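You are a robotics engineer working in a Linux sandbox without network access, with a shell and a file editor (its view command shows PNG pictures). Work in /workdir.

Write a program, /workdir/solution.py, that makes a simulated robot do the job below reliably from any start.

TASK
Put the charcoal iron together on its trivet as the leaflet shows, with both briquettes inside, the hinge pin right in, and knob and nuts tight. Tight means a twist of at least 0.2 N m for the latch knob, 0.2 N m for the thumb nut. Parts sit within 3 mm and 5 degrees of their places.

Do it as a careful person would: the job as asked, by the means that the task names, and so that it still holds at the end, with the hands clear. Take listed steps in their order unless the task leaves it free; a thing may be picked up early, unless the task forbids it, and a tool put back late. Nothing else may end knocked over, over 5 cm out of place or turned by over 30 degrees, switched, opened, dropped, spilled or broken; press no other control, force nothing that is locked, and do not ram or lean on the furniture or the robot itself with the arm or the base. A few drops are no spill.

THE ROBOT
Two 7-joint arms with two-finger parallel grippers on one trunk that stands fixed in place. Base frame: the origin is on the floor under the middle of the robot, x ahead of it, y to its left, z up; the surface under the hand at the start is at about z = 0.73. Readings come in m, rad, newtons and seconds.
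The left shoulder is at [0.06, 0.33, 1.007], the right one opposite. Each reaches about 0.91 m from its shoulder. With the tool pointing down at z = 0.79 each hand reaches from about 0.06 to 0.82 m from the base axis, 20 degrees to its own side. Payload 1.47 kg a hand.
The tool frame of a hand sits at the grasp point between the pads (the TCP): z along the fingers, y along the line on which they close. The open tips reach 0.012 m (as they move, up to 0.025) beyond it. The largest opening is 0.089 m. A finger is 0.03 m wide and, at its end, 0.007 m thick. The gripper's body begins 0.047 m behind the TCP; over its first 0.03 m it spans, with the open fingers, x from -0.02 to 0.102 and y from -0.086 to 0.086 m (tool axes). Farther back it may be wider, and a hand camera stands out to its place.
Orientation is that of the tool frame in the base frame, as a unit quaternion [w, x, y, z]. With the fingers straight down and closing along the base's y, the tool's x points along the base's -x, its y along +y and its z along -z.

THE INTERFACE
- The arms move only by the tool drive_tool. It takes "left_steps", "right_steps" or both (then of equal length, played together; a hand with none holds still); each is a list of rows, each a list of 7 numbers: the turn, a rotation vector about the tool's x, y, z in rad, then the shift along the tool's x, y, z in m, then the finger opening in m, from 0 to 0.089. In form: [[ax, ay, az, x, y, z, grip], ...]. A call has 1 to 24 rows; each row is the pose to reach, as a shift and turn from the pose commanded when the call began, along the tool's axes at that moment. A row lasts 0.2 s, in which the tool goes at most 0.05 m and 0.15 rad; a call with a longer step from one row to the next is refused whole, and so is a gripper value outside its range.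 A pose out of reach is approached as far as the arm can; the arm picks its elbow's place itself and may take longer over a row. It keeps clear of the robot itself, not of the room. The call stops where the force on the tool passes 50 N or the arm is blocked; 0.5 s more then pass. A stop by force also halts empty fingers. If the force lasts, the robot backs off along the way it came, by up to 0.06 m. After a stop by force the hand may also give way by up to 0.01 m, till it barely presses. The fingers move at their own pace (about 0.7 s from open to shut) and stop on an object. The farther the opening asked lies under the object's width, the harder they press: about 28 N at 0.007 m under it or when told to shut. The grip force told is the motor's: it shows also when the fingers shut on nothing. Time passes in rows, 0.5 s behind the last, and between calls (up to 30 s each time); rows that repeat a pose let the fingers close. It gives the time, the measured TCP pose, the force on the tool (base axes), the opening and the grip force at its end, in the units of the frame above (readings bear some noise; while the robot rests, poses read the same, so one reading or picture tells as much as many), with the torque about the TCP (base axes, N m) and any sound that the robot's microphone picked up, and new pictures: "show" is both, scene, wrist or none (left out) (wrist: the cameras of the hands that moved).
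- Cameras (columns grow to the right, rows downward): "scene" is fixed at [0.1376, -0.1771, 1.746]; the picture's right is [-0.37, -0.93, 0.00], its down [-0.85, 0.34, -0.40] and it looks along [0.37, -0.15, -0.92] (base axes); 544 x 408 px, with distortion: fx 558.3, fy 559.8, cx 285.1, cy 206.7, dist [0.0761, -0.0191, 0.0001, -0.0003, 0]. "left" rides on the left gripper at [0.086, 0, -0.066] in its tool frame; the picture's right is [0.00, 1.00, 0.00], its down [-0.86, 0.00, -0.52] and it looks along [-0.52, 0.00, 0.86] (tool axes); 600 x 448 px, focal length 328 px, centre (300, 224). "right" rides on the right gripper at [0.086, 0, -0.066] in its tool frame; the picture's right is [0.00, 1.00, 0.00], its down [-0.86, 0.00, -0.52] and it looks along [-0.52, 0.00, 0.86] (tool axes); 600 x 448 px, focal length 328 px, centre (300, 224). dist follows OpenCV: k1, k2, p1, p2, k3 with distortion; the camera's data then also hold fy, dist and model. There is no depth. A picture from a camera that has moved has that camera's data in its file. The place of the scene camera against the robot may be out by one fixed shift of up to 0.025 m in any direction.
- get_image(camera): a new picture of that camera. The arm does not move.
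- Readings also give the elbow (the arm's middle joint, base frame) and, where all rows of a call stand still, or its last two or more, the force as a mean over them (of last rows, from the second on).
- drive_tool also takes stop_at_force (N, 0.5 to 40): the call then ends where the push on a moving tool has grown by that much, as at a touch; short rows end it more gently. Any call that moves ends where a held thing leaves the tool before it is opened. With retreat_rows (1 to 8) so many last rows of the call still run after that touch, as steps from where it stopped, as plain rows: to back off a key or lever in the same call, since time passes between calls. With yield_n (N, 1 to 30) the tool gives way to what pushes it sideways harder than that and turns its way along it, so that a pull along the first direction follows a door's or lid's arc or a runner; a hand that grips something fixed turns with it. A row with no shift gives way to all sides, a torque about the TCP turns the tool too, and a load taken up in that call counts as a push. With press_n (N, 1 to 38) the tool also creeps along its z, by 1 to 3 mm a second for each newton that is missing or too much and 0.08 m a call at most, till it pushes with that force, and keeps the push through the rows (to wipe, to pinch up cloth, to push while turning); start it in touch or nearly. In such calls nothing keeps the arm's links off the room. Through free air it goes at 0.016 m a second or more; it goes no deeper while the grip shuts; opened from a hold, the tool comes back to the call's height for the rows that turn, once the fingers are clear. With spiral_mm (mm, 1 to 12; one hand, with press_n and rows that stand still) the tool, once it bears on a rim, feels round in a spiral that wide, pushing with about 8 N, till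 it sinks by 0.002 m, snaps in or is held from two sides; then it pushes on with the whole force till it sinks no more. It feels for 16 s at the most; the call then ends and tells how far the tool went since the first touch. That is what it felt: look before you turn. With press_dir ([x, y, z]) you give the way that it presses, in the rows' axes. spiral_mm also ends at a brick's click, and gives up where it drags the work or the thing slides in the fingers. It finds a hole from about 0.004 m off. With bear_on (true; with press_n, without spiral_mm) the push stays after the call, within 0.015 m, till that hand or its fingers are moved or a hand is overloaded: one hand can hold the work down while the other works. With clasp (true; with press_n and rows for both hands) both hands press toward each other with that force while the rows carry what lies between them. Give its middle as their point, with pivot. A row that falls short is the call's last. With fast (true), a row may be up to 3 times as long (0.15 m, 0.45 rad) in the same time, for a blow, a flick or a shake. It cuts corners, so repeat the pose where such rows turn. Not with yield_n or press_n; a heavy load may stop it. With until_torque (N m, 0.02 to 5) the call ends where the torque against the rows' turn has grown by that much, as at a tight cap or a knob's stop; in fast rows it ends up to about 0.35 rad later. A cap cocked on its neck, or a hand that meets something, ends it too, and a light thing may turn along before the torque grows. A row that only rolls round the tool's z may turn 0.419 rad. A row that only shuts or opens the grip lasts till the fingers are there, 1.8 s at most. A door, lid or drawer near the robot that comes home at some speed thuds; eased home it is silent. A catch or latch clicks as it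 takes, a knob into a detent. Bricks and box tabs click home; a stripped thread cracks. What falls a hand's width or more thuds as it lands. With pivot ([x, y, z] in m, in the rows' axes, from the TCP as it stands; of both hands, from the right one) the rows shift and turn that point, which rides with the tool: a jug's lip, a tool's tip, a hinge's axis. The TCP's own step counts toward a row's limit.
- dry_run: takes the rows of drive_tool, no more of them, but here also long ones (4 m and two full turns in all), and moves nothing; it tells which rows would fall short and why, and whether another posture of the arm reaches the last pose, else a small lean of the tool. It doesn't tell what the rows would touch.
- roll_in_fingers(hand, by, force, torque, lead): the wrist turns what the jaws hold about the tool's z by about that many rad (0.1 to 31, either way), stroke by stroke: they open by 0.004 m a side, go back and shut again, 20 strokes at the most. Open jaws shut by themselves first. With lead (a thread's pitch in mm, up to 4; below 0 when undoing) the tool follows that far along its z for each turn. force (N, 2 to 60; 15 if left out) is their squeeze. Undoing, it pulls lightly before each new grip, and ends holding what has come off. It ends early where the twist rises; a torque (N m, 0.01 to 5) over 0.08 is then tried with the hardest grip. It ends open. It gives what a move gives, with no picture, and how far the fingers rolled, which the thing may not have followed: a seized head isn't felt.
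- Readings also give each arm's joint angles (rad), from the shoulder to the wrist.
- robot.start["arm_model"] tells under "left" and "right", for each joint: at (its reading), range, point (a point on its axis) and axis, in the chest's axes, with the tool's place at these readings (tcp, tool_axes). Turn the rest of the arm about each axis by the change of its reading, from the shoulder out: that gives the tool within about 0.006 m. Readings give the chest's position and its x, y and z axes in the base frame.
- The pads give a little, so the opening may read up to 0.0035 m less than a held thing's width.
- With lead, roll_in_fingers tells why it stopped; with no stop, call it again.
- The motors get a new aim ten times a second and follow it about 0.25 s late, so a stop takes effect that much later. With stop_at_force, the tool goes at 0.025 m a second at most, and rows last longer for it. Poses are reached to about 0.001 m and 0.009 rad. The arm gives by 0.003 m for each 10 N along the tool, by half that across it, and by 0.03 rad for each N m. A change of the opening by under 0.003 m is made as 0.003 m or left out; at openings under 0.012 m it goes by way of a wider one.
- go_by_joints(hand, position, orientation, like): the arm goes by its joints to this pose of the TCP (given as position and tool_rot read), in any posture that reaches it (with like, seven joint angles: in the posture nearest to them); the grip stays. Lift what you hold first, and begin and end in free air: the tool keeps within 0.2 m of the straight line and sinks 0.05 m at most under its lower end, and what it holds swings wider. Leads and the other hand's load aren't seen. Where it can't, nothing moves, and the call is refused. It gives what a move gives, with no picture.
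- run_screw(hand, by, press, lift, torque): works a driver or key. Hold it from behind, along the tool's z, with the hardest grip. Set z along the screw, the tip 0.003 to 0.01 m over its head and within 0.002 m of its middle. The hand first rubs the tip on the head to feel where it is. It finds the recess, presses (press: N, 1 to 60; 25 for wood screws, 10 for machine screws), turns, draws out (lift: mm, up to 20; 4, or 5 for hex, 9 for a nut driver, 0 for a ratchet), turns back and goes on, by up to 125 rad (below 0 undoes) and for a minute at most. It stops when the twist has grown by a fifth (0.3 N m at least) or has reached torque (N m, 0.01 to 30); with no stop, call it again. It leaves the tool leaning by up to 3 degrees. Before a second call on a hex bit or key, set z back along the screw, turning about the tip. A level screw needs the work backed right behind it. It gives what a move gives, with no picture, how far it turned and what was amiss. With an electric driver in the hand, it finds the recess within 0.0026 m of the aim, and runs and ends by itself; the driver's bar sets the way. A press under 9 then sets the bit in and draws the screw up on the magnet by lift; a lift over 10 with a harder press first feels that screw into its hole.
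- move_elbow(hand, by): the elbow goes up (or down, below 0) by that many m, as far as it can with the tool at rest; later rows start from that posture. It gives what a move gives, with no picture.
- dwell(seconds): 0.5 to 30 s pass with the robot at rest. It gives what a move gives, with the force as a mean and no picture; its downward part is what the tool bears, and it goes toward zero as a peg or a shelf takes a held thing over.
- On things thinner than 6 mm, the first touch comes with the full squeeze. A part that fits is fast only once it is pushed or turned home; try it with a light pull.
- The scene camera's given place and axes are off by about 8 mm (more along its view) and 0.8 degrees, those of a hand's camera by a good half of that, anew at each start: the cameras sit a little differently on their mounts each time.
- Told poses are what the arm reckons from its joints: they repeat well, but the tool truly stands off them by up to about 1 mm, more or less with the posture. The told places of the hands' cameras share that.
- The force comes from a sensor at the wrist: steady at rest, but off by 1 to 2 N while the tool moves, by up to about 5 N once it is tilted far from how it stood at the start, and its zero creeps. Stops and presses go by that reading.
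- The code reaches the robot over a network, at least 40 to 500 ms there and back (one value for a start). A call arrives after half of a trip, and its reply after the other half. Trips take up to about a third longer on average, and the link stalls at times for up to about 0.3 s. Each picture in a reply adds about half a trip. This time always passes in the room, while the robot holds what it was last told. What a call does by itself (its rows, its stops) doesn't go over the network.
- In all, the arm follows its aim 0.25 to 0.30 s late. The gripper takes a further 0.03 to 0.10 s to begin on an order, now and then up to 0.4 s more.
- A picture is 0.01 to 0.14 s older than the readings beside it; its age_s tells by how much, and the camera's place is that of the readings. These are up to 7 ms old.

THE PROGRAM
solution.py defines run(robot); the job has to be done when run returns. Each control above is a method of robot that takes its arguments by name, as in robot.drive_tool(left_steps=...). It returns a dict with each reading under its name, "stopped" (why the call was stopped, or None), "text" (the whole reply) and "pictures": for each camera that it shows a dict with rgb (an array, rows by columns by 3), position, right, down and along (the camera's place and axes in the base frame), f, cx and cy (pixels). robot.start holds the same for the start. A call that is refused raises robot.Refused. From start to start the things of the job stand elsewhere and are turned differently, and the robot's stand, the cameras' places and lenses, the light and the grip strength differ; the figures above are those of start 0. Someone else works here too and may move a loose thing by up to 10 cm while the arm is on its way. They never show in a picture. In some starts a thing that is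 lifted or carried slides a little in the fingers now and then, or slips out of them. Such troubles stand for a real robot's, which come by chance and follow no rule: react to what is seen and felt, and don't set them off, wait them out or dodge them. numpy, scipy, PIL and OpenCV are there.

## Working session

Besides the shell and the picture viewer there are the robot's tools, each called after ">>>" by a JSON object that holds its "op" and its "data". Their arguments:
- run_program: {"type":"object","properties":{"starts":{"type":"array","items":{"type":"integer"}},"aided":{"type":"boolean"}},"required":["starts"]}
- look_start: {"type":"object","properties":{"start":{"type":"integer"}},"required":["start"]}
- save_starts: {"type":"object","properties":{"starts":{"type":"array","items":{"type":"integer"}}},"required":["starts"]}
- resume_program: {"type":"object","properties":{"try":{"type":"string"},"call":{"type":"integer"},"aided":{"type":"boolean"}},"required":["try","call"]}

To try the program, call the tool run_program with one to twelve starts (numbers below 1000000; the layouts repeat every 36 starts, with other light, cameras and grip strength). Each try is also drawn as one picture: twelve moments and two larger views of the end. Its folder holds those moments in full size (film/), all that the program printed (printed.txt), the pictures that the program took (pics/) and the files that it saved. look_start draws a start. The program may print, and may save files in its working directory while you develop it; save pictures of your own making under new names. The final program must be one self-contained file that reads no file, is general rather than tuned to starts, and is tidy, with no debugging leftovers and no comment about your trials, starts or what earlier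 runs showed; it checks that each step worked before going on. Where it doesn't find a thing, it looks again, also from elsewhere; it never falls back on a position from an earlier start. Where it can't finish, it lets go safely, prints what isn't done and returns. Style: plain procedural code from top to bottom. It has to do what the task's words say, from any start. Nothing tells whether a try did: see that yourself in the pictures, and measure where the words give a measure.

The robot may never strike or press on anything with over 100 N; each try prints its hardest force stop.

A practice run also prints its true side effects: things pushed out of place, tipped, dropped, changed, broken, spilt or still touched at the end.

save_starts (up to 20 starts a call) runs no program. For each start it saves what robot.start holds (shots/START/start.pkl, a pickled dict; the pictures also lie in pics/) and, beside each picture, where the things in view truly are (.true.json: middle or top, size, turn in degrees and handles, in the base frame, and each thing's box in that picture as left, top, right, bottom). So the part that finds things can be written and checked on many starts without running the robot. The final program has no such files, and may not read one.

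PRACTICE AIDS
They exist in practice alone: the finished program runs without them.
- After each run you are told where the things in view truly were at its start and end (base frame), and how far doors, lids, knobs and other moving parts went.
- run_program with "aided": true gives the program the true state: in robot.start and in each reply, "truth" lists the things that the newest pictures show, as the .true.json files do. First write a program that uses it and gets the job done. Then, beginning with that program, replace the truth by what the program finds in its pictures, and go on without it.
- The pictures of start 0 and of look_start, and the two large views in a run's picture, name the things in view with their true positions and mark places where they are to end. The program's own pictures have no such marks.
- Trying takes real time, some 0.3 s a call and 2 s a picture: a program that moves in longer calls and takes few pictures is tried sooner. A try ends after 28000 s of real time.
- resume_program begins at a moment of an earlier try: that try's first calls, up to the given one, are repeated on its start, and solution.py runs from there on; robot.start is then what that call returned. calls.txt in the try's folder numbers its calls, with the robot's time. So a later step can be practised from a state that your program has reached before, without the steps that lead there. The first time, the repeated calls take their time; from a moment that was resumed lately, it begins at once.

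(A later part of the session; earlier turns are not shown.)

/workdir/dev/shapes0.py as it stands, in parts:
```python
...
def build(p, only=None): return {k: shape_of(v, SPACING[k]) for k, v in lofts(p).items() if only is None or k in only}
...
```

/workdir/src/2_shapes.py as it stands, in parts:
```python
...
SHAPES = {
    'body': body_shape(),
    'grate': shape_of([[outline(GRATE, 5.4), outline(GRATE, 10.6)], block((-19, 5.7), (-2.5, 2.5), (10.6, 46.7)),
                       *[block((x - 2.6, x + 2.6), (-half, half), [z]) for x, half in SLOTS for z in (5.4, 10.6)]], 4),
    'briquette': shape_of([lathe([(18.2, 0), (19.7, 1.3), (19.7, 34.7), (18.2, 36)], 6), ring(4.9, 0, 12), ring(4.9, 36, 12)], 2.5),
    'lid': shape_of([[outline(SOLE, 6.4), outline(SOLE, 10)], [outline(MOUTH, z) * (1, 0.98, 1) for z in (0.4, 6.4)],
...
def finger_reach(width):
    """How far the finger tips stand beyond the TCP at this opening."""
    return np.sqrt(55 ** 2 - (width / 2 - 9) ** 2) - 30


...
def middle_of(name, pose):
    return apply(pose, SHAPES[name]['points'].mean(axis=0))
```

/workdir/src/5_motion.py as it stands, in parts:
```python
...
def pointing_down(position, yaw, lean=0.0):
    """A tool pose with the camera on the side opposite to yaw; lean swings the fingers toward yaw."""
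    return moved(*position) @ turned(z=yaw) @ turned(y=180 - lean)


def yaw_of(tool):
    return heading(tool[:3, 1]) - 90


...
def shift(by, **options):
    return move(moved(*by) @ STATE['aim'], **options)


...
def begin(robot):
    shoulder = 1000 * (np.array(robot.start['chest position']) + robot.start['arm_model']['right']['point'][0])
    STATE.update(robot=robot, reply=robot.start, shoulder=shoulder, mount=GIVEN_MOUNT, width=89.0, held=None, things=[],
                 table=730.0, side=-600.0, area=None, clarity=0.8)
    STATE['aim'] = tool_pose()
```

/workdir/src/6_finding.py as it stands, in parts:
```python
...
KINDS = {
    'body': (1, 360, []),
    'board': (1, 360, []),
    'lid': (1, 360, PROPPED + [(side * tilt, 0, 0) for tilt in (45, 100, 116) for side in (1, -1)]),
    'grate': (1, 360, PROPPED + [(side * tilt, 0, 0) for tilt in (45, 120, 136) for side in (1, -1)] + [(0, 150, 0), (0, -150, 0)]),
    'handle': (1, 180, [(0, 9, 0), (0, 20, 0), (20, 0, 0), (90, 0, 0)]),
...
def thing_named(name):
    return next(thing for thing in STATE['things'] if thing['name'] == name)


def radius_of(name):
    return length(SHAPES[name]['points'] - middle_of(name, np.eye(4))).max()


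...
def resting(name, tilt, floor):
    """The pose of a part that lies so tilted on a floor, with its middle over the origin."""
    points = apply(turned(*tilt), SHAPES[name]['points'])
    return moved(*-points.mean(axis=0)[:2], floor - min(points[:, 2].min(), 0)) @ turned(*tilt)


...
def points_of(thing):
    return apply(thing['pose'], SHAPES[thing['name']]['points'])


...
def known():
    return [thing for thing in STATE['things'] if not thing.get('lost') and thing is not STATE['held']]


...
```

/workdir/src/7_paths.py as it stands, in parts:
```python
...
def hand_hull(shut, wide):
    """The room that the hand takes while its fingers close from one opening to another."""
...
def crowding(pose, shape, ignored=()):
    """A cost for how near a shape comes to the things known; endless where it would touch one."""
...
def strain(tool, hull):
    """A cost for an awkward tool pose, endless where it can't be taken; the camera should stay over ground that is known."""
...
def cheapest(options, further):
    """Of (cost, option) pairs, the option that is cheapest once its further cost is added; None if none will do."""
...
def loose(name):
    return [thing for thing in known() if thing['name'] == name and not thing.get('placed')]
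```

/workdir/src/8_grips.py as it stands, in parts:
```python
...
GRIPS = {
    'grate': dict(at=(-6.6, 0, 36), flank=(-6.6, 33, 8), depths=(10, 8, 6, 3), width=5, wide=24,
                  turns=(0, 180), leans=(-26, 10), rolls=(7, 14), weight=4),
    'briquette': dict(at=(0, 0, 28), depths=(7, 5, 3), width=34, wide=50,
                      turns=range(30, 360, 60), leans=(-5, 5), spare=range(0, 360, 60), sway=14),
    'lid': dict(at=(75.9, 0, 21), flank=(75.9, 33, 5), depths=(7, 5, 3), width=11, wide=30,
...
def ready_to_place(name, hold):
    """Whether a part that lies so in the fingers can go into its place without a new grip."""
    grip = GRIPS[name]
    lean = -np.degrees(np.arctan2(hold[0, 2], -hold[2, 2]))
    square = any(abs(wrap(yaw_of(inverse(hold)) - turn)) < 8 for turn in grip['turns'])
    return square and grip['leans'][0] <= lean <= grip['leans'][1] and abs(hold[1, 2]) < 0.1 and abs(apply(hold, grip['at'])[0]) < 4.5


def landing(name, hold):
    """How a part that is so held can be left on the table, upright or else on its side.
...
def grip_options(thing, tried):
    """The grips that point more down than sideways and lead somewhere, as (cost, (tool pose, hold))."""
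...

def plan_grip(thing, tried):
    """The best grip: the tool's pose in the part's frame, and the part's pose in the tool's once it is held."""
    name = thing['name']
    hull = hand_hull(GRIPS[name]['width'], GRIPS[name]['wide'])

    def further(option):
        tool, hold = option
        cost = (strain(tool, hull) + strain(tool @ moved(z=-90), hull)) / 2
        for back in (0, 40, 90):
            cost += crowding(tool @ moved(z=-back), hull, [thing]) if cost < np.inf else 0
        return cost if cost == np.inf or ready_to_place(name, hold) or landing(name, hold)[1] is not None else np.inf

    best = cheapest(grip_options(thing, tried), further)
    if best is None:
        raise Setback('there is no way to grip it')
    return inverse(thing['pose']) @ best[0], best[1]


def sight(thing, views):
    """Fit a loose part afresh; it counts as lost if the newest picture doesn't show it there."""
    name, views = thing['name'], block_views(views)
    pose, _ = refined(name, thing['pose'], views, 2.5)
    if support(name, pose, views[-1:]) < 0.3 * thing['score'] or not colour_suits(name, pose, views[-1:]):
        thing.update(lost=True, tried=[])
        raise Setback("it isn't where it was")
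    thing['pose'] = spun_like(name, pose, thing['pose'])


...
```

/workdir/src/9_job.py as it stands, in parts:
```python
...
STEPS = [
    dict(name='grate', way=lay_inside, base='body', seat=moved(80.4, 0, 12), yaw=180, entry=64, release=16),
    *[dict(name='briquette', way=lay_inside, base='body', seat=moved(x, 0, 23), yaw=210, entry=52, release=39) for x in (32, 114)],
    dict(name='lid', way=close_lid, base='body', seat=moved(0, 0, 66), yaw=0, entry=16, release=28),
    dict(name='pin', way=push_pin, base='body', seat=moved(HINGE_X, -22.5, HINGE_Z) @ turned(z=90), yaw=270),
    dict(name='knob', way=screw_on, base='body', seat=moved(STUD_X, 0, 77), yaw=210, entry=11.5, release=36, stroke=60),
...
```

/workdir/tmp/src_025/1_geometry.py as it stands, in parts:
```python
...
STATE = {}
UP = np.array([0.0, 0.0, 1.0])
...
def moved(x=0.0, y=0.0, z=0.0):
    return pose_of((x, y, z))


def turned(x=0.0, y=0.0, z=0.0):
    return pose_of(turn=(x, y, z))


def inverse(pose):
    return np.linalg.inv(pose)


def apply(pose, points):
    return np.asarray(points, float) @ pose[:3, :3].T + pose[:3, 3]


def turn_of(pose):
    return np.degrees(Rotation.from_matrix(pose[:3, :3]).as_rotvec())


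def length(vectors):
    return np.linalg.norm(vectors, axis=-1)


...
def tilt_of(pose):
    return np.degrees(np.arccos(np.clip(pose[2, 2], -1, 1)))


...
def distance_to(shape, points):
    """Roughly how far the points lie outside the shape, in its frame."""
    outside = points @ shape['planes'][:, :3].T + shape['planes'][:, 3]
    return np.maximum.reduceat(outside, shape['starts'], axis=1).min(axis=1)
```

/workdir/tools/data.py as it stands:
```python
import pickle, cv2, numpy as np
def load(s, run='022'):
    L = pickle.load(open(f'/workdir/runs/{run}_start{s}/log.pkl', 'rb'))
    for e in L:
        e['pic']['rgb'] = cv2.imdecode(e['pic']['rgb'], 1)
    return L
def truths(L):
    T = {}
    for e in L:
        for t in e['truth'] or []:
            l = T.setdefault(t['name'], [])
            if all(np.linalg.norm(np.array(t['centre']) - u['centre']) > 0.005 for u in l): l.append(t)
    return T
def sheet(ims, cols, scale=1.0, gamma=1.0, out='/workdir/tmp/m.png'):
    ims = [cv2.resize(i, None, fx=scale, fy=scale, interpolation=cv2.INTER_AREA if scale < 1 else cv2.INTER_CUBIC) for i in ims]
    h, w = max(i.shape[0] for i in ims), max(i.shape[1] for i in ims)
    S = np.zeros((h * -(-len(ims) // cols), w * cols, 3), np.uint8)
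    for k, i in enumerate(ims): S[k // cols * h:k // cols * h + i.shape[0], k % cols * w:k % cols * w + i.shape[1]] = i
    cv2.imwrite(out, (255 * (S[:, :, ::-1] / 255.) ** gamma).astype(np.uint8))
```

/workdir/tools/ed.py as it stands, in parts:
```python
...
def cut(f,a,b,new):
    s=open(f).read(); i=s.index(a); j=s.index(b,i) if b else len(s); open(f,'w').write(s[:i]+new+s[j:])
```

```bash
cd /workdir; grep -n -A45 '==== 7 pillar' runs/032_start4/trace.txt | cut -c1-220 | head -60; echo; grep -A40 '==== [67] pillar' runs/032_start1/trace.txt | cut -c1-200 | head -70
```

```text
151: 467   836 carry_out ==== 7 pillar
152- 467   836 plan_grip -> pillar tool [ 372.3 -440.   789.9] y165.6 t0.0 hold [ 0. -0. 61.] lean 0.0 side -0.0
153- 471   843 sight -> [ 372.  -439.8  728.7] y0.5 t0.0 s0.91 err [ 0.   0.2 -1.3] dy0.5 truetilt 0
154- 473   846 sight -> [ 372.2 -439.8  728.8] y0.1 t0.0 s0.73 err [ 0.2  0.2 -1.2] dy0.1 truetilt 0
155- 475   850 sight -> [ 372.  -439.9  728.6] y0.4 t0.0 s0.80 err [ 0.   0.1 -1.4] dy0.4 truetilt 0
156- 479   858 pick_up -> w16.9 hold [-0.2  0.  61.3] lean 0.0 side 0.0
157- 480   859 measure_hold -> [ 0.  -0.  61.2] lean -0.0 side 0.0 s0.80 err [ 0.3  0.3 -0.9] dy-0.5 truetilt 0
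158- 481   861 STOPPED stopped in row 7 (right hand): the held thing left the tool; the commanded pose is now the measured one slip_on/find_hole/hover/travel
159- 481   861 search for pillar
160- 494   880 search -> pillar [ 436.3 -347.9  736.3] y-101.3 t83.1 s0.64 err [-0.1 -0.2  1.7] dy-0.3 truetilt 90 lacking: 
161- 494   880 plan_grip -> pillar tool [ 420.1 -399.8  764.2] y260.5 t16.5 hold [57. -0. 22.] lean 90.0 side 0.0
162- 498   902 sight -> [ 436.4 -346.9  740.8] y79.5 t90.3 s0.62 err [0.3 0.5 2.6] dy-0.5 truetilt 90
163- 500   904 sight -> [ 436.4 -347.4  738.5] y78.2 t90.8 s0.74 err [-0.3  0.2  0.2] dy0.2 truetilt 90
164- 500   904 plan_grip SETBACK there is no way to grip it
165- 500   904 plan_grip SETBACK there is no way to grip it
166- 500   904 plan_grip SETBACK there is no way to grip it
167- 500   904 plan_grip SETBACK there is no way to grip it
168- 500   904 plan_grip SETBACK there is no way to grip it
169- 500   904 plan_grip SETBACK there is no way to grip it
170- 500   904 plan_grip SETBACK there is no way to grip it
171- 503   921 withdraw -> FINAL grate [-1.2  0.  -1.3] dy-0.8 truetilt 0 lid [-0.3 -0.1 -1.3] dy0.2 truetilt 0 pillar [-1.4  0.4 -1.3] dy0.2 truetilt 0 briquette [ 0.5 -0.6 -1.3] dy-0.8 truetilt 0 briquette [-0.6  0.4 -
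172- 503   921 END cpu 94

 333   732 carry_out ==== 6 pillar
 333   732 plan_grip -> pillar tool [ 362.4 -203.2  790. ] y210.1 t0.0 hold [ 0. -0. 61.] lean 0.0 side -0.0
 337   742 sight -> [ 362.1 -203.1  729.1] y-0.3 t0.0 s0.69 err [ 0.1  0.9 -0.9] dy-0.3 truetilt 0
 339   746 sight -> [ 362.1 -203.4  728.9] y-0.0 t0.0 s0.64 err [ 0.1  0.6 -1.1] dy-0.0 truetilt 0
 341   751 sight -> [ 362.1 -203.5  728.8] y0.3 t0.0 s0.85 err [ 0.1  0.5 -1.2] dy0.3 truetilt 0
 345   760 pick_up -> w17.9 hold [ 0.2  0.  60.8] lean 0.0 side 0.0
 346   762 measure_hold -> [ 0.3  0.1 60.7] lean -0.3 side -0.0 s0.75 err [ 0.4 -0.2 -1.2] dy0.3 truetilt 0
 351   773 measure_hold -> [ 0.4  0.1 60.5] lean -0.4 side -0.1 s0.86 err [ 0.4  0.3 -0.4] dy0.0 truetilt 0
 351   773 sight_iron -> lid [ 510.3 -155.   812.2] y-90.5 t0.0 s0.60 err [-0.4  0.5 -0.8] dy-0.5 truetilt 0
 353   777 sight_iron -> lid [ 510.2 -155.   811.9] y-90.4 t0.0 s0.64 err [-0.4  0.5 -1.1] dy-0.4 truetilt 0
 353   777 measure_hold -> [ 0.4  0.  60.6] lean -0.3 side -0.1 s0.92 err [ 0.4  0.4 -0.3] dy-0.3 truetilt 0
 356   786 work_in -> short 0.0 calls 3 moved [-0.3 -0.3 -8.2]
 359   797 work_in -> short 0.0 calls 3 moved [  1.  -0. -89.]
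 361   801 feel -> 5.5 F [0.6 0.2 0.6]
 361   801 lower -> 0.5
 361   801 let_go F [0.6 0.2 0.6] T -0.01
 363   804 carry_out ==== 7 pillar
 363   804 plan_grip -> pillar tool [ 361.3 -347.6  790. ] y181.6 t0.0 hold [ 0. -0. 61.] lean 0.0 side -0.0
 366   812 sight -> [ 361.2 -347.4  729.1] y1.1 t0.0 s0.65 err [ 0.2  0.6 -0.9] dy0.1 truetilt 0
 368   816 sight -> [ 361.1 -347.4  729.1] y1.3 t0.0 s0.74 err [ 0.1  0.6 -0.9] dy0.3 truetilt 0
 370   821 sight -> [ 361.1 -347.5  729. ] y1.4 t0.0 s0.68 err [ 0.1  0.5 -1. ] dy0.4 truetilt 0
 374   830 pick_up -> w16.8 hold [-0.2  0.  60.7] lean 0.0 side 0.0
 375   832 measure_hold -> [-0.5  0.1 60.7] lean -0.0 side 0.0 s0.66 err [ 0.6  0.5 -0.8] dy0.3 truetilt 0
 380   842 measure_hold -> [-0.3  0.1 60.5] lean -0.1 side -0.0 s0.84 err [-0.3  0.4 -1.1] dy-0.3 truetilt 0
 380   842 sight_iron -> lid [ 509.9 -154.6  811.9] y-90.3 t0.0 s0.67 err [-0.5  0.9 -1.1] dy-0.3 truetilt 0
 382   846 sight_iron -> lid [ 509.9 -154.8  811.8] y-90.3 t0.0 s0.64 err [-0.6  0.7 -1.2] dy-0.3 truetilt 0
 382   846 measure_hold -> [-0.3  0.1 60.5] lean -0.0 side -0.0 s0.86 err [-0.3  0.7 -1. ] dy-0.2 truetilt 1
 385   855 work_in -> short 0.0 calls 3 moved [ 0.   0.1 -8.4]
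 397   875 work_in -> short 84.9 calls 12 moved [ 0.1  0.2 -7.4]
 399   879 feel -> 85.5 F [0.9 0.5 0.4]
 399   879 lower -> 80.5
 399   879 let_go F [0.9 0.5 0.4] T -0.03
 405   891 feel -> 85.9 F [0.2 0.1 0. ]
 406   892 plan_grip -> pillar tool [ 509.2 -279.8  965.7] y179.7 t0.0 hold [ 0.  0. 61.] lean 0.0 side 0.0
 408   897 sight SETBACK it isn't where it was
 408   897 search for pillar
 425   930 search -> pillar [ 510.7 -280.   822.8] y-2.1 t0.1 s0.58 err [ 0.8  0.  -1.2] dy-0.1 truetilt 0 lacking: 
 425   930 plan_grip -> pillar tool [ 510.8 -279.9  883.8] y177.9 t0.1 hold [ 0. -0. 61.] lean 0.0 side -0.0
 427   946 sight -> [ 509.9 -279.7  823. ] y-2.3 t0.1 s0.69 err [-0.1  0.3 -1. ] dy-0.3 truetilt 0
 429   949 sight -> [ 509.8 -279.8  823.2] y-1.9 t0.2 s0.87 err [-0.1  0.3 -0.8] dy0.1 truetilt 0
 431   954 sight -> [ 509.8 -279.7  823.1] y-2.0 t0.1 s0.89 err [-0.1  0.3 -0.9] dy0.0 truetilt 0
 435   964 pick_up -> w16.8 hold [-0.3  0.  60.5] lean 0.0 side 0.0
 436   966 measure_hold -> [-0.3 -0.  60.4] lean 0.0 side -0.0 s0.58 err [-0.6  0.5 -0.8] dy0.2 truetilt 0
 441   975 measure_hold -> [-0.1  0.  60.2] lean 0.1 side 0.0 s0.82 err [ 0.1  0.9 -0.9] dy-0.3 truetilt 0
 441   975 sight_iron -> lid [ 510.  -154.5  811.8] y-90.4 t0.0 s0.61 err [-0.6  1.  -1.2] dy-0.4 truetilt 0
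 443   979 sight_iron -> lid [ 510.  -154.7  811.8] y-90.4 t0.0 s0.62 err [-0.6  0.8 -1.3] dy-0.4 truetilt 0
 443   979 measure_hold -> [-0.1  0.  60.3] lean 0.1 side -0.0 s0.83 err [ 0.2  0.6 -1. ] dy-0.3 truetilt 0
 446   988 work_in -> short 0.0 calls 3 moved [-0.3 -0.  -7.6]
 449  1000 work_in -> short 0.0 calls 3 moved [  1.2  -0.1 -88.9]
 451  1004 feel -> 5.7 F [0.4 0.  0.6]
 451  1004 lower -> 0.7
 451  1004 let_go F [0.4 0.  0.6] T -0.02
 453  1007 carry_out ==== 8 handle
 453  1007 plan_grip -> handle tool [ 546.8 -570.3  765.1] y177.6 t29.0 hold [ 0.  -6.3 37.6] lean 0.0 side 27.8
 457  1016 sight -> [ 546.3 -582.9  729.4] y177.4 t0.0 s0.78 err [ 1.3  0.1 -0.6] dy-0.6 truetilt 0
 459  1020 sight -> [ 546.5 -582.3  729.7] y177.5 t0.0 s0.93 err [ 1.5  0.7 -0.3] dy-0.5 truetilt 0
 461  1025 sight -> [ 546.3 -582.4  729.8] y177.6 t0.0 s0.78 err [ 1.3  0.6 -0.2] dy-0.4 truetilt 0
```

View /workdir/runs/032_start4/film.png

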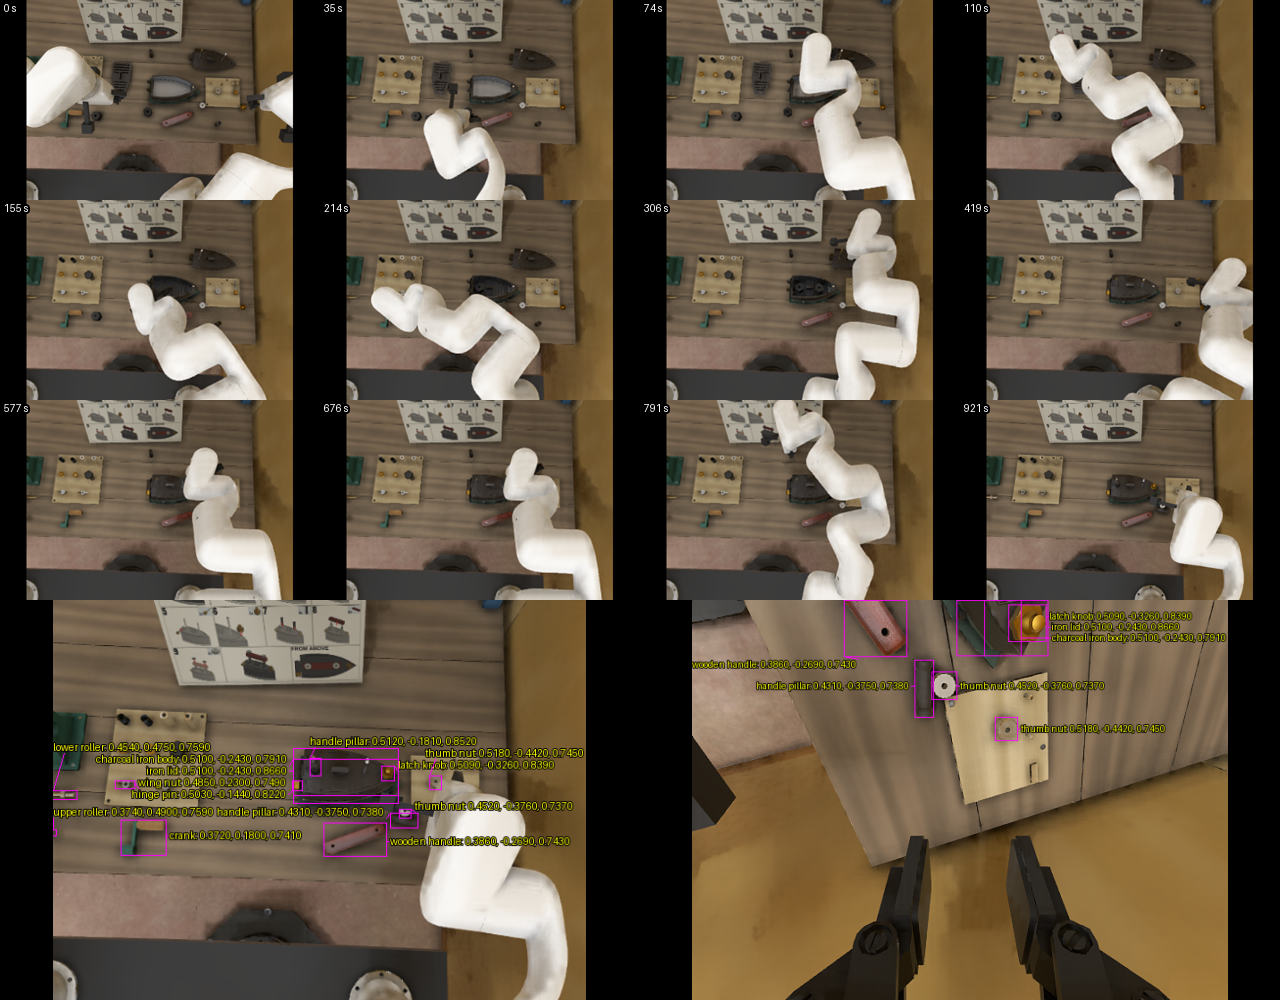

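```bash
cd /workdir && grep -A200 '==== 10 nut' runs/032_start6/trace.txt | grep -v 'sight ->' | cut -c1-170 | head -70; echo; grep -B8 -A12 'met something' runs/032_start8/trace.txt | cut -c1-170
```

```text
 503   978 carry_out ==== 10 nut
 503   978 plan_grip -> nut tool [ 422.9 -440.3  765.8] y89.8 t7.5 hold [-4.6  0.  29.2] lean 45.0 side 0.0
 514  1002 pick_up -> w25.6 hold [-4.   0.  29.6] lean 45.0 side 0.0
 515  1003 measure_hold -> [-4.1 -0.  29.8] lean 44.2 side -0.1 s1.01 err [ 0.7  0.2 -0.9] dy0.1 truetilt 49
 515  1003 set_down start
 520  1023 feel -> 6.9 F [-0.5 -1.6 -1.1]
 521  1024 let_go F [-0.3 -1.4 -1.8] T 0.16
 523  1027 plan_grip -> nut tool [459.2 -90.  761.7] y180.0 t55.0 hold [-5.8  0.  26.2] lean 35.0 side 0.0
 533  1046 pick_up -> w26.0 hold [-6.3  0.  26.1] lean 35.0 side 0.0
 534  1047 measure_hold -> [-6.1  0.  25.9] lean 34.7 side -0.1 s0.82 err [ 1.8  0.5 -1.6] dy-0.2 truetilt 90
 534  1047 set_down start
 535  1054 ELBOW now 30
 538  1061 feel -> 5.3 F [-0.4 -1.7 -1.8]
 539  1062 let_go F [-0.6 -1.5 -1.9] T 0.19
 541  1065 plan_grip -> nut tool [456.3 -65.  757.6] y180.0 t55.0 hold [-0.8  0.  26.2] lean 35.0 side 0.0
 545  1072 plan_grip -> nut tool [458.5 -69.9 761.4] y180.3 t55.8 hold [-5.8  0.  26.2] lean 35.0 side 0.0
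 555  1091 pick_up -> w26.0 hold [-5.9  0.  26.2] lean 35.0 side 0.0
 556  1092 measure_hold -> [-5.9 -0.1 26. ] lean 34.7 side -0.0 s0.79 err [ 0.8  1.1 -1. ] dy-0.1 truetilt 90
 556  1092 set_down start
 559  1105 feel -> 6.6 F [-0.7 -1.7 -1.6]
 560  1106 let_go F [-0.9 -1.6 -1.7] T 0.17
 562  1109 plan_grip -> nut tool [456.3 -65.  757.6] y180.0 t55.0 hold [-0.8  0.  26.2] lean 35.0 side 0.0
 573  1130 pick_up -> w26.0 hold [-0.9  0.  26.1] lean 35.0 side 0.0
 574  1131 measure_hold -> [-1.4 -0.1 25.9] lean 34.1 side 0.1 s0.87 err [ 1.4  1.2 -1.9] dy0.2 truetilt 90
 574  1131 set_down start
 577  1143 feel -> 4.3 F [-0.8 -1.6 -1.4]
 578  1144 let_go F [-1.  -1.7 -1.6] T 0.2
 580  1148 plan_grip -> nut tool [456.3 -64.9 757.6] y180.0 t55.0 hold [-0.8  0.  26.2] lean 35.0 side 0.0
 584  1154 plan_grip -> nut tool [460.2 -58.9 759. ] y180.9 t53.8 hold [-5.8  0.  26.2] lean 35.0 side 0.0
 594  1173 pick_up -> w25.6 hold [-5.7  0.  25.9] lean 35.0 side 0.0
 595  1174 measure_hold -> [-5.7 -0.1 25.8] lean 34.9 side 0.1 s0.72 err [ 1.   0.5 -1.8] dy-0.5 truetilt 90
 595  1174 set_down start
 598  1186 feel -> 4.8 F [-0.8 -1.4 -1.2]
 599  1188 let_go F [-0.9 -1.5 -1.4] T 0.18
 601  1191 plan_grip -> nut tool [456.3 -64.9 757.6] y180.0 t55.0 hold [-0.8  0.  26.2] lean 35.0 side 0.0
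 612  1211 pick_up -> w25.6 hold [-1.6  0.  26.8] lean 35.0 side 0.0
 613  1212 measure_hold -> [-2.  -0.1 26.4] lean 35.1 side 0.0 s0.77 err [ 0.9  1.  -2.6] dy0.2 truetilt 90
 613  1212 set_down start
 616  1225 feel -> 4.4 F [-0.9 -1.1 -1.4]
 617  1226 let_go F [-1.  -1.6 -2. ] T 0.18
 619  1229 plan_grip -> nut tool [456.3 -65.  757.6] y180.0 t55.0 hold [-0.8  0.  26.2] lean 35.0 side 0.0
 630  1250 pick_up -> w25.6 hold [-1.4  0.  27.9] lean 35.0 side 0.0
 631  1251 measure_hold -> [-0.7 -0.1 25.7] lean 34.9 side 0.2 s0.83 err [ 1.3  0.9 -1.5] dy-0.3 truetilt 90
 631  1251 set_down start
 634  1264 feel -> 4.4 F [-0.6 -1.8 -1. ]
 635  1265 let_go F [-1.  -1.9 -1.4] T 0.23
 637  1268 plan_grip -> nut tool [456.3 -64.9 757.6] y180.0 t55.0 hold [-0.8  0.  26.2] lean 35.0 side 0.0
 648  1289 pick_up -> w25.6 hold [-1.4  0.  27.2] lean 35.0 side 0.0
 649  1290 measure_hold -> [-0.4 -0.1 25.7] lean 34.8 side 0.2 s0.86 err [ 0.8  1.1 -0.7] dy0.1 truetilt 90
 649  1290 set_down start
 652  1302 feel -> 4.6 F [-0.7 -1.7 -1.6]
 653  1303 let_go F [-0.9 -1.7 -1.6] T 0.19
 655  1306 plan_grip -> nut tool [459.2 -64.8 761.7] y180.0 t55.0 hold [-5.8  0.  26.2] lean 35.0 side 0.0
 665  1326 pick_up -> w25.6 hold [-5.8  0.  26.3] lean 35.0 side 0.0
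 666  1326 measure_hold -> [-4.2 -0.  24.3] lean 40.3 side -0.1 s0.93 err [ 1.   0.8 -2.5] dy0.1 truetilt 90
 666  1326 set_down start
 669  1339 feel -> 4.7 F [-0.3 -1.4 -1.6]
 670  1340 let_go F [-0.7 -1.5 -1.7] T 0.16
 672  1344 plan_grip -> nut tool [456.3 -65.  757.6] y180.0 t55.0 hold [-0.8  0.  26.2] lean 35.0 side 0.0
 681  1361 feel -> 1.5 F [-0.6 -1.8 -1.5]
 684  1366 pick_up -> w25.6 hold [-0.3  0.  28.3] lean 35.0 side 0.0
 685  1366 measure_hold -> [-1.3 -0.  28.1] lean 35.2 side 0.0 s0.59 err [ 1.3  1.  -2.4] dy0.5 truetilt 90
 685  1366 set_down start
 689  1385 feel -> 5.3 F [ 0.4  0.8 -0.1]
 690  1386 let_go F [ 0.2  0.7 -0.5] T 0.01
 692  1389 plan_grip -> nut tool [446.8 -91.  756.9] y240.0 t0.0 hold [ 0.  -0.  27.9] lean 0.0 side -0.0
 703  1412 pick_up -> w25.6 hold [-0.4  0.  28. ] lean 0.0 side 0.0
 704  1413 measure_hold -> [-1.   0.  28.2] lean 1.2 side -0.0 s0.75 err [ 0.1 -0.5 -1.9] dy-0.4 truetilt 0
 709  1423 measure_hold -> [-0.9 -0.  28.1] lean 1.3 side 0.0 s1.00 err [-0.1 -0.3 -1.6] dy-0.3 truetilt 1
 709  1423 sight_iron -> lid [ 461.4 -204.5  812.2] y-90.2 t0.0 s0.64 err [ 1.   0.9 -0.8] dy-0.2 truetilt 0

 469   878 feel -> 3.1 F [-0.9  0.1  0.3]
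 529   996 turn_home -> yaw 220 rest 0.02: 0.17 0.30 0.29 0.35
 529   996 let_go F [-0.6 -0.1 -2.6] T 0.37
 531   999 carry_out ==== 10 nut
 531   999 plan_grip -> nut tool [ 462.7 -426.1  760.2] y45.5 t13.1 hold [ 0.   0.  31.9] lean 0.0 side 0.0
 535  1009 sight -> [ 462.9 -432.2  729.3] y90.2 t13.3 s1.23 err [-0.  -0.6 -2.9] dy0.2 truetilt 14
 537  1011 sight -> [ 461.9 -432.1  731.4] y89.8 t14.1 s0.86 err [-1.  -0.4 -0.8] dy-0.2 truetilt 14
 539  1014 feel -> 37.3 F [-1.3 -0.7  0.8]
 540  1016 pick_up SETBACK the hand met something
 540  1016 plan_grip -> nut tool [ 460.2 -433.2  763.4] y74.9 t6.4 hold [-4.7 -0.  31.8] lean 8.0 side 0.0
 542  1028 sight -> [ 461.6 -432.7  732.4] y90.4 t17.5 s1.17 err [-1.2 -0.6  0. ] dy0.4 truetilt 14
 544  1031 sight -> [ 462.2 -432.4  730.9] y90.5 t16.6 s1.20 err [-0.6 -0.4 -1.4] dy0.5 truetilt 14
 546  1035 sight -> [ 462.5 -432.3  730.3] y90.8 t15.9 s0.84 err [-0.5 -0.4 -1.9] dy-0.2 truetilt 14
 550  1043 pick_up -> w26.4 hold [-4.9 -0.  31.9] lean 8.0 side 0.0
 551  1044 measure_hold -> [-4.7 -0.1 31.7] lean 8.1 side 0.0 s0.82 err [ 0.5 -0.9 -1.2] dy-0.2 truetilt 14
 551  1044 set_down start
 556  1056 feel -> 6.3 F [-1.1 -0.4  0.5]
 557  1057 let_go F [-1.  -0.3  0.5] T 0.01
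 559  1060 plan_grip -> nut tool [ 370.7 -520.1  756.4] y150.0 t0.0 hold [ 0.  -0.  27.9] lean 0.0 side 0.0
 561  1064 sight -> [ 371.1 -520.2  728.3] y-179.8 t0.0 s1.44 err [-0.9 -0.2 -1.7] dy0.2 truetilt 0
 563  1067 sight -> [ 371.1 -520.1  728.5] y-179.4 t0.0 s1.33 err [-0.9 -0.1 -1.5] dy-0.4 truetilt 0
```

```bash
cd /workdir && for s in 1 3 4 6 8 11; do echo "== $s"; grep -E 'ELBOW|STOPPED|SETBACK|set_down|strokes done|END|lower ->' runs/032_start$s/trace.txt | cut -c1-110 | awk '{$1="";$2="";print}' | tr '\n' ';' | cut -c1-900; echo; done; sed -n '385,405p' runs/032_start1/moves.txt | cut -c1-200
```

```text
== 1
  lower -> 0.1;  lower -> 0.4;  lower -> 0.6;  ELBOW now 45;  lower -> 0.1;  lower -> 0.5;  lower -> 80.5;  sight SETBACK it isn't where it was;  lower -> 0.7;  set_down start;  lower -> -0.5;  END cpu 58;

== 3
  lower -> -0.1;  lower -> 0.7;  lower -> 0.8;  lower -> 0.0;  lower -> 0.6;  lower -> 0.1;  lower -> -0.1;  END cpu 40;

== 4
  lower -> 0.2;  lower -> 0.7;  sight SETBACK it isn't where it was;  ELBOW now 21;  lower -> 0.8;  lower -> -0.0;  set_down start;  feel SETBACK it slipped out of the fingers;  lower -> -0.0;  STOPPED stopped in row 7 (right hand): the held thing left the tool; the commanded pose is now the;  plan_grip SETBACK there is no way to grip it;  plan_grip SETBACK there is no way to grip it;  plan_grip SETBACK there is no way to grip it;  plan_grip SETBACK there is no way to grip it;  plan_grip SETBACK there is no way to grip it;  plan_grip SETBACK there is no way to grip it;  plan_grip SETBACK there is no way to grip it;  END cpu 94;

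== 6
  lower -> 0.3;  lower -> 0.7;  lower -> 0.9;  lower -> 0.2;  lower -> 0.9;  lower -> 0.1;  lower -> -0.2;  set_down start;  set_down start;  ELBOW now 30;  set_down start;  set_down start;  set_down start;  set_down start;  set_down start;  set_down start;  set_down start;  set_down start;  END cpu 117;

== 8
  sight SETBACK it isn't where it was;  lower -> 0.2;  lower -> 0.5;  lower -> 0.6;  lower -> 0.1;  lower -> 0.2;  lower -> 0.4;  lower -> -0.3;  pick_up SETBACK the hand met something;  set_down start;  END cpu 73;

== 11
  lower -> -0.2;  lower -> 0.4;  lower -> 0.4;  lower -> 0.5;  lower -> -0.0;  lower -> 0.0;  lower -> 0.1;  ELBOW now 8;  END cpu 38;

385 855.2 slip_on/find_hole/work_in/move 2 [ 509.5 -279.7  972.4] y179.8 t0.3 F [ 1.   0.  -0.4] T [-0.07, 0.12, -0.02] w16.8 27.5 el-1/277 
386 856.7 slip_on/lower/work_in/move 2 [ 509.5 -279.6  972.4] y179.8 t0.3 F [ 0.8  0.2 -0.5] T [-0.08, 0.13, -0.02] w16.8 27.7 el-1/277 
387 859.1 slip_on/lower/work_in/move 20 [ 509.9 -279.7  963.9] y179.8 t0.4 F [0.1 0.2 0.2] T [-0.07, 0.1, -0.02] w16.8 28.4 el-1/277 stopped in row 7 (right hand): the force on the tool changed by as 
388 860.5 slip_on/lower/work_in/shift/move 1 [ 509.9 -279.6  966.3] y179.8 t0.3 F [ 0.4 -0.1 -0.4] T [-0.04, 0.08, -0.01] w16.8 27.8 el-1/278 
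389 862.0 slip_on/lower/work_in/move 2 [ 508.9 -279.8  966.2] y179.3 t0.3 F [ 1.3 -0.2 -0.4] T [-0.05, 0.06, -0.01] w16.8 28.0 el-1/278 
390 864.0 slip_on/lower/work_in/move 20 [ 509.  -279.7  963.2] y179.3 t0.3 F [ 0.7  0.5 -0.8] T [-0.1, 0.04, -0.02] w16.8 27.5 el-1/278 stopped in row 4 (right hand): the force on the tool changed by 
391 865.3 slip_on/lower/work_in/shift/move 1 [ 509.4 -279.7  966.6] y179.3 t0.3 F [ 0.4  0.4 -0.5] T [-0.08, 0.09, -0.02] w16.8 27.6 el-1/278 
392 866.8 slip_on/lower/work_in/move 2 [ 509.4 -279.8  966.2] y179.8 t0.3 F [ 0.4  0.2 -0.7] T [-0.06, 0.08, -0.02] w16.8 27.9 el-1/277 
393 868.8 slip_on/lower/work_in/move 20 [ 510.2 -279.4  963.8] y179.8 t0.3 F [0.3 0.2 0. ] T [-0.04, 0.07, -0.02] w16.8 27.9 el-1/278 stopped in row 5 (right hand): the force on the tool changed by as
394 870.1 slip_on/lower/work_in/shift/move 1 [ 509.9 -279.6  965.6] y179.8 t0.3 F [ 0.4  0.1 -0.5] T [-0.03, 0.09, -0.02] w16.8 28.0 el-1/278 
395 871.6 slip_on/lower/work_in/move 2 [ 509.4 -280.1  965.7] y179.8 t0.2 F [ 2.7  0.8 -0.1] T [-0.04, -0.08, -0.02] w16.8 28.0 el-1/277 
396 873.4 slip_on/lower/work_in/move 20 [ 509.6 -280.5  963.7] y179.8 t0.4 F [1.1 0.4 0.4] T [-0.06, 0.05, -0.02] w16.8 28.1 el-1/277 stopped in row 4 (right hand): the force on the tool changed by as
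397 874.8 slip_on/lower/work_in/shift/move 1 [ 509.6 -279.5  965.3] y179.8 t0.4 F [ 1.4 -0.3 -1. ] T [-0.09, 0.02, -0.02] w16.8 27.6 el-1/277 
398 876.8 slip_on/lower/feel/move 20 [ 509.5 -279.9  963.8] y179.8 t0.4 F [1.  0.3 0.5] T [-0.06, 0.07, -0.02] w16.8 28.0 el-1/278 stopped in row 5 (right hand): the force on the tool changed by as mu
399 878.8 slip_on/lower/feel/move 20 [ 509.3 -280.   963.8] y179.8 t0.3 F [0.9 0.5 0.4] T [-0.07, 0.05, -0.03] w16.8 28.1 el-1/277 stopped in row 4 (right hand): the force on the tool changed by as mu
400 880.8 slip_on/let_go/set_grip 3 [ 509.3 -280.   963.8] y179.8 t0.3 F [0.4 0.4 0.1] T [-0.07, 0.09, -0.02] w30.1 0.0 el-1/277 
401 882.3 slip_on/let_go/back_off/move 2 [ 508.9 -280.1  973.4] y179.8 t0.3 F [ 0.1  0.2 -0.2] T [-0.05, 0.04, -0.01] w30.1 0.0 el-1/278 
402 884.1 slip_on/shift/move 3 [ 508.6 -279.9  991.9] y179.8 t0.3 F [-0.1  0.2 -0.1] T [-0.04, 0.02, -0.02] w30.1 0.0 el-2/278 
403 885.8 slip_on/move 3 [ 508.7 -279.8  992.2] y179.8 t0.4 F [ 0.2  0.3 -0.1] T [-0.06, 0.06, -0.02] w13.1 0.0 el-2/278 
404 888.5 slip_on/feel/move 20 [ 509.7 -279.8  985.7] y179.8 t0.3 F [0.4 0.  0.6] T [-0.02, 0.1, -0.02] w13.1 0.2 el-1/278 stopped in row 8 (right hand): the force on the tool changed by as much as wa
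405 890.6 slip_on/feel/move 20 [ 509.6 -280.   985.6] y179.8 t0.5 F [0.2 0.1 0. ] T [-0.03, 0.06, -0.02] w13.1 0.0 el-2/278 stopped in row 4 (right hand): the force on the tool changed by as much as w
```

```bash
cd /workdir && cat tools/ed.py && python3 - <<'E'
import sys; sys.path.insert(0,'tools')
from ed import *
import os; os.chdir('/workdir')
print(open('tools/build.py').read())
E
export OMP_NUM_THREADS=1 OPENBLAS_NUM_THREADS=1; (timeout 500 python3 tools/nogrip.py 1 60 > tmp/o1 2>&1 & timeout 500 python3 tools/nogrip.py 2 60 > tmp/o2 2>&1; wait); cat tmp/o1 tmp/o2
```

```text
def sub(f,a,b,n=1):
    s=open(f).read(); assert s.count(a)>=1,(f,a); assert n!=1 or s.count(a)==1,(f,a); open(f,'w').write(s.replace(a,b))
def cut(f,a,b,new):
    s=open(f).read(); i=s.index(a); j=s.index(b,i) if b else len(s); open(f,'w').write(s[:i]+new+s[j:])
import sys, glob
fs = sorted(glob.glob('/workdir/src/*.py')) + ['/workdir/dev/' + f + '.py' for f in sys.argv[1:]]
open('/workdir/solution.py', 'w').write(''.join(open(f).read() for f in fs))
compile(open('/workdir/solution.py').read(), 'solution.py', 'exec')

1 4 pin (0, 0, 0) NONE body-frame [  99. -100.] gap 30 bx 510 2s
9 4 pin (0, 0, 0) neigh body-frame [ 112. -113.] gap 26 bx 511 1s
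8 4 pin (0, 0, 0) NONE body-frame [  35. -102.] gap 14 bx 510 1s
1 10 nut (0, 180, 0) NONE body-frame [125.  67.] gap 4 bx 510 2s
7 1 briquette (0, 90, 0) neigh body-frame [ 109. -107.] gap 32 bx 561 3s
{'ok': 55, 'NONE': 3, 'neigh': 2}
6 6 pillar (0, 90, 0) NONE body-frame [166.  68.] gap 19 bx 461 4s
8 9 nut (0, 180, 0) NONE body-frame [131.  83.] gap 21 bx 510 2s
5 4 pin (0, 0, 0) NONE body-frame [-18. -55.] gap 1 bx 610 2s
6 9 nut (0, 90, 0) NONE body-frame [105. -85.] gap 18 bx 461 4s
6 6 pillar (0, 90, 0) NONE body-frame [145.  87.] gap 31 bx 461 4s
7 9 nut (0, 90, 0) NONE body-frame [197.  40.] gap 3 bx 561 4s
0 4 pin (0, 0, 0) NONE body-frame [-31.  54.] gap 4 bx 460 1s
3 1 briquette (0, 90, 0) NONE body-frame [-34. -39.] gap 0 bx 460 3s
11 4 pin (0, 0, 0) NONE body-frame [ 17. -73.] gap 9 bx 611 2s
{'ok': 51, 'NONE': 9}
```

```bash
cd /workdir && cp -r src tmp/src_032 && python3 - <<'E'
import sys; sys.path.insert(0,'tools')
from ed import *
f='src/8_grips.py'
cut(f,'def plan_grip(thing, tried):','def sight(thing','''def access(tool, hull, thing):
    """A cost for bringing the hand down along its axis to this pose at a part."""
    cost = (strain(tool, hull) + strain(tool @ moved(z=-90), hull)) / 2
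    for back in (0, 40, 90):
        cost += crowding(tool @ moved(z=-back), hull, [thing]) if cost < np.inf else 0
    return cost


def plan_grip(thing, tried):
    """The best grip, as the tool's pose and the part's pose in the tool once it is held; None if there is none."""
    def further(option):
        tool, hold = option
        cost = access(tool, hand_hull(grip['width'], grip['wide']), thing)
        return cost if cost == np.inf or ready_to_place(thing['name'], hold) else cost + landing(thing['name'], hold)[0]

    grip = GRIPS[thing['name']]
    return cheapest(grip_options(thing, tried), further)


def plan_shove(thing, tried):
    """The best way to push a part that can't be gripped into the open with shut fingers, as the tool's pose and its shift."""
    def further(option):
        tool, shove = option
        cost = access(tool, hull, thing)
        for share in (0.4, 0.7, 1.0):
            onward = moved(*share * shove)
            cost += strain(onward @ tool, hull) / 3 + crowding(onward @ tool, hull, [thing]) if cost < np.inf else 0
            cost += crowding(moved(z=2) @ onward @ thing['pose'], SHAPES[thing['name']], [thing]) / 10 if cost < np.inf else 0
        return cost

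    hull, points, options = hand_hull(0, 0), points_of(thing), []
    middle, floor = points.mean(axis=0), max(points[:, 2].min(), STATE['table'])
    others = np.vstack([points_of(other) for other in known() if other is not thing and other['name'] != 'board'])
    for angle, distance in itertools.product(range(0, 360, 20), (35, 60, 90)):
        way, across = turned(z=angle)[:3, :2].T
        room = min(length((others - middle - distance * way)[:, :2]).min() - radius_of(thing['name']),
                   middle[1] + distance * way[1] - STATE['side'] - 50)
        for turn, lean, roll, aside in itertools.product((90, 180, 270), (0, -20, 20, -40, 40), (0, -18, 18, -33, 33), (0, -9, 9)):
            tool = pointing_down(middle + aside * across, angle + turn, lean) @ turned(x=roll) @ moved(z=-finger_reach(0))
            hand = apply(tool, hull['points'])
            tips = hand[hand[:, 2] < hand[:, 2].min() + np.ptp(points[:, 2])]
            tool = moved(*((points @ way).min() - (tips @ way).max() - 4) * way + (floor + 3 - hand[:, 2].min()) * UP) @ tool
            failures = sum(length(turn_of(tool @ inverse(other))) < 25 for other in tried)
            cost = 0.3 * max(45 - room, 0) + 0.02 * distance + 0.04 * (abs(lean) + abs(roll)) + 0.1 * abs(aside) + 4 * failures
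            options += [(cost, (tool, distance * way))] * bool(room > 10 and floor < STATE['table'] + 12)
    return cheapest(options, further)


''')
E
cat > tools/nogrip.py <<'E'
exec(open('/workdir/tools/env.py').read())
import random
class R: start=pickle.load(open('shots/0/start.pkl','rb'))
rng=random.Random(int(sys.argv[1])); res={}
for n in range(int(sys.argv[2])):
    s=rng.randrange(12); k=rng.choice([1,2,4,5,6,7,8,9,10])
    begin(R); STATE.update(pickle.load(open(f'tmp/stock{s}.pkl','rb')))
    for step in STEPS[:k]:
        loose(step['name'])[0].update(placed=True,pose=thing_named(step['base'])['pose']@step['seat'])
    name=STEPS[k]['name']; t=loose(name)[0]; B=thing_named('body')['pose']
    tilt=rng.choice([(0,0,0)]*2+[q for q in KINDS[name][2] if q in ((0,90,0),(90,0,0),(0,180,0))]*2)
    while True:
        p=apply(B,(rng.uniform(-150,400),rng.uniform(-200,200),0)); t['pose']=moved(p[0],p[1])@turned(z=rng.uniform(0,360))@resting(name,tilt,STATE['table'])
        P=points_of(t); gaps={o['name']+str(i):distance_to(SHAPES[o['name']],apply(inverse(o['pose']),P)).min() for i,o in enumerate(known()) if o is not t}
        g=min(gaps.values())
        if 0<g<rng.choice([3,25]) and P[:,1].mean()>STATE['side']+10: break
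    t0=time.time(); r=''
    for i in range(3):
        if plan_grip(t,[]): r+='ok'; break
        if i==0: print(s,k,name,tilt,'body-frame',apply(inverse(B),middle_of(name,t['pose']))[:2].round(),'gap %.0f'%g,min(gaps,key=gaps.get),'bx %.0f'%B[0,3],end=' ')
        o=plan_shove(t,[])
        if not o: r+='NONE'; break
        r+='s'; t['pose']=moved(*o[1])@t['pose']; print('| shove',o[1][:2].round(),'y%.0f t%.0f'%(yaw_of(o[0]),180-tilt_of(o[0])),end=' ')
    res.setdefault(r,[]).append(name)
    if r!='ok': print(r,'%.0fs'%(time.time()-t0),flush=True)
print({k:len(v) for k,v in res.items()})
E
export OMP_NUM_THREADS=1 OPENBLAS_NUM_THREADS=1; (timeout 560 python3 tools/nogrip.py 1 80 > tmp/o1 2>&1 & timeout 560 python3 tools/nogrip.py 2 80 > tmp/o2 2>&1; wait); cat tmp/o1 tmp/o2
```

```text
10 4 pin (0, 0, 0) body-frame [  78. -199.] gap 18 handle4 bx 410 | shove [ 10. -59.] y-170 t20 sok 26s
7 10 nut (0, 180, 0) body-frame [-27.  59.] gap 3 trivet1 bx 561 | shove [-30.  52.] y-150 t0 | shove [-33.  12.] y-110 t0 | shove [35.  0.] y-180 t0 sss 17s
3 5 knob (0, 90, 0) body-frame [ 65. -77.] gap 5 trivet1 bx 460 | shove [-18. -30.] y-42 t43 sok 27s
8 9 nut (0, 180, 0) body-frame [376.  85.] gap 2 board4 bx 510 | shove [ 6. 34.] y-100 t20 | shove [ 6. 34.] y-100 t0 | shove [ -6. -34.] y80 t0 sss 32s
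10 5 knob (0, 90, 0) body-frame [  94. -149.] gap 4 handle4 bx 410 | shove [-69.  58.] y-117 t38 | shove [ -6. -34.] y-184 t27 ssok 72s
5 4 pin (0, 0, 0) body-frame [281.  81.] gap 2 board4 bx 610 | shove [ 16. -89.] y-260 t0 sok 25s
4 6 pillar (0, 90, 0) body-frame [184.  47.] gap 2 trivet1 bx 510 | shove [69. 58.] y-218 t43 sok 29s
0 7 pillar (0, 90, 0) body-frame [247.  90.] gap 9 board3 bx 460 | shove [10. 59.] y-100 t0 sok 41s
9 9 nut (0, 180, 0) body-frame [-21.  83.] gap 15 body0 bx 511 | shove [-10.  59.] y-170 t0 | shove [ 27. -22.] y-220 t0 | shove [ 18. -30.] y-240 t0 sss 18s
5 9 nut (0, 180, 0) body-frame [241. -83.] gap 10 board4 bx 610 | shove [  6. -34.] y-260 t0 | shove [ -6. -34.] y80 t0 | shove [  6. -34.] y-260 t0 sss 27s
10 1 briquette (0, 90, 0) body-frame [ 218. -174.] gap 5 pillar8 bx 410 | shove [-69. -58.] y-230 t33 sok 25s
7 6 pillar (0, 90, 0) body-frame [198. -40.] gap 8 board2 bx 561 NONE 24s
9 10 nut (0, 180, 0) body-frame [-45. -10.] gap 20 trivet1 bx 511 | shove [85. 31.] y-70 t20 | shove [ 27. -22.] y-220 t0 | shove [ 18. -30.] y-240 t0 sss 28s
9 10 nut (0, 180, 0) body-frame [163.  75.] gap 22 trivet1 bx 511 | shove [45. 78.] y-210 t0 | shove [ 18. -30.] y-150 t0 | shove [18. 30.] y-120 t0 sss 24s
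6 9 nut (0, 180, 0) body-frame [371. -76.] gap 4 board4 bx 461 | shove [-6. 34.] y-170 t18 | shove [ 6. 34.] y-190 t0 | shove [ -6. -34.] y80 t0 sss 47s
8 1 briquette (0, 90, 0) body-frame [-34. -45.] gap 3 trivet1 bx 510 | shove [-90.   0.] y-90 t20 sok 11s
9 6 pillar (0, 90, 0) body-frame [185. -58.] gap 0 trivet1 bx 511 NONE 6s
2 9 nut (0, 180, 0) body-frame [ -21. -111.] gap 24 body0 bx 510 | shove [30. 52.] y-120 t0 | shove [33. 12.] y-160 t0 | shove [33. 12.] y-160 t0 sss 16s
3 4 pin (0, 0, 0) body-frame [286. 104.] gap 3 board4 bx 460 | shove [18. 30.] y-120 t18 sok 11s
```

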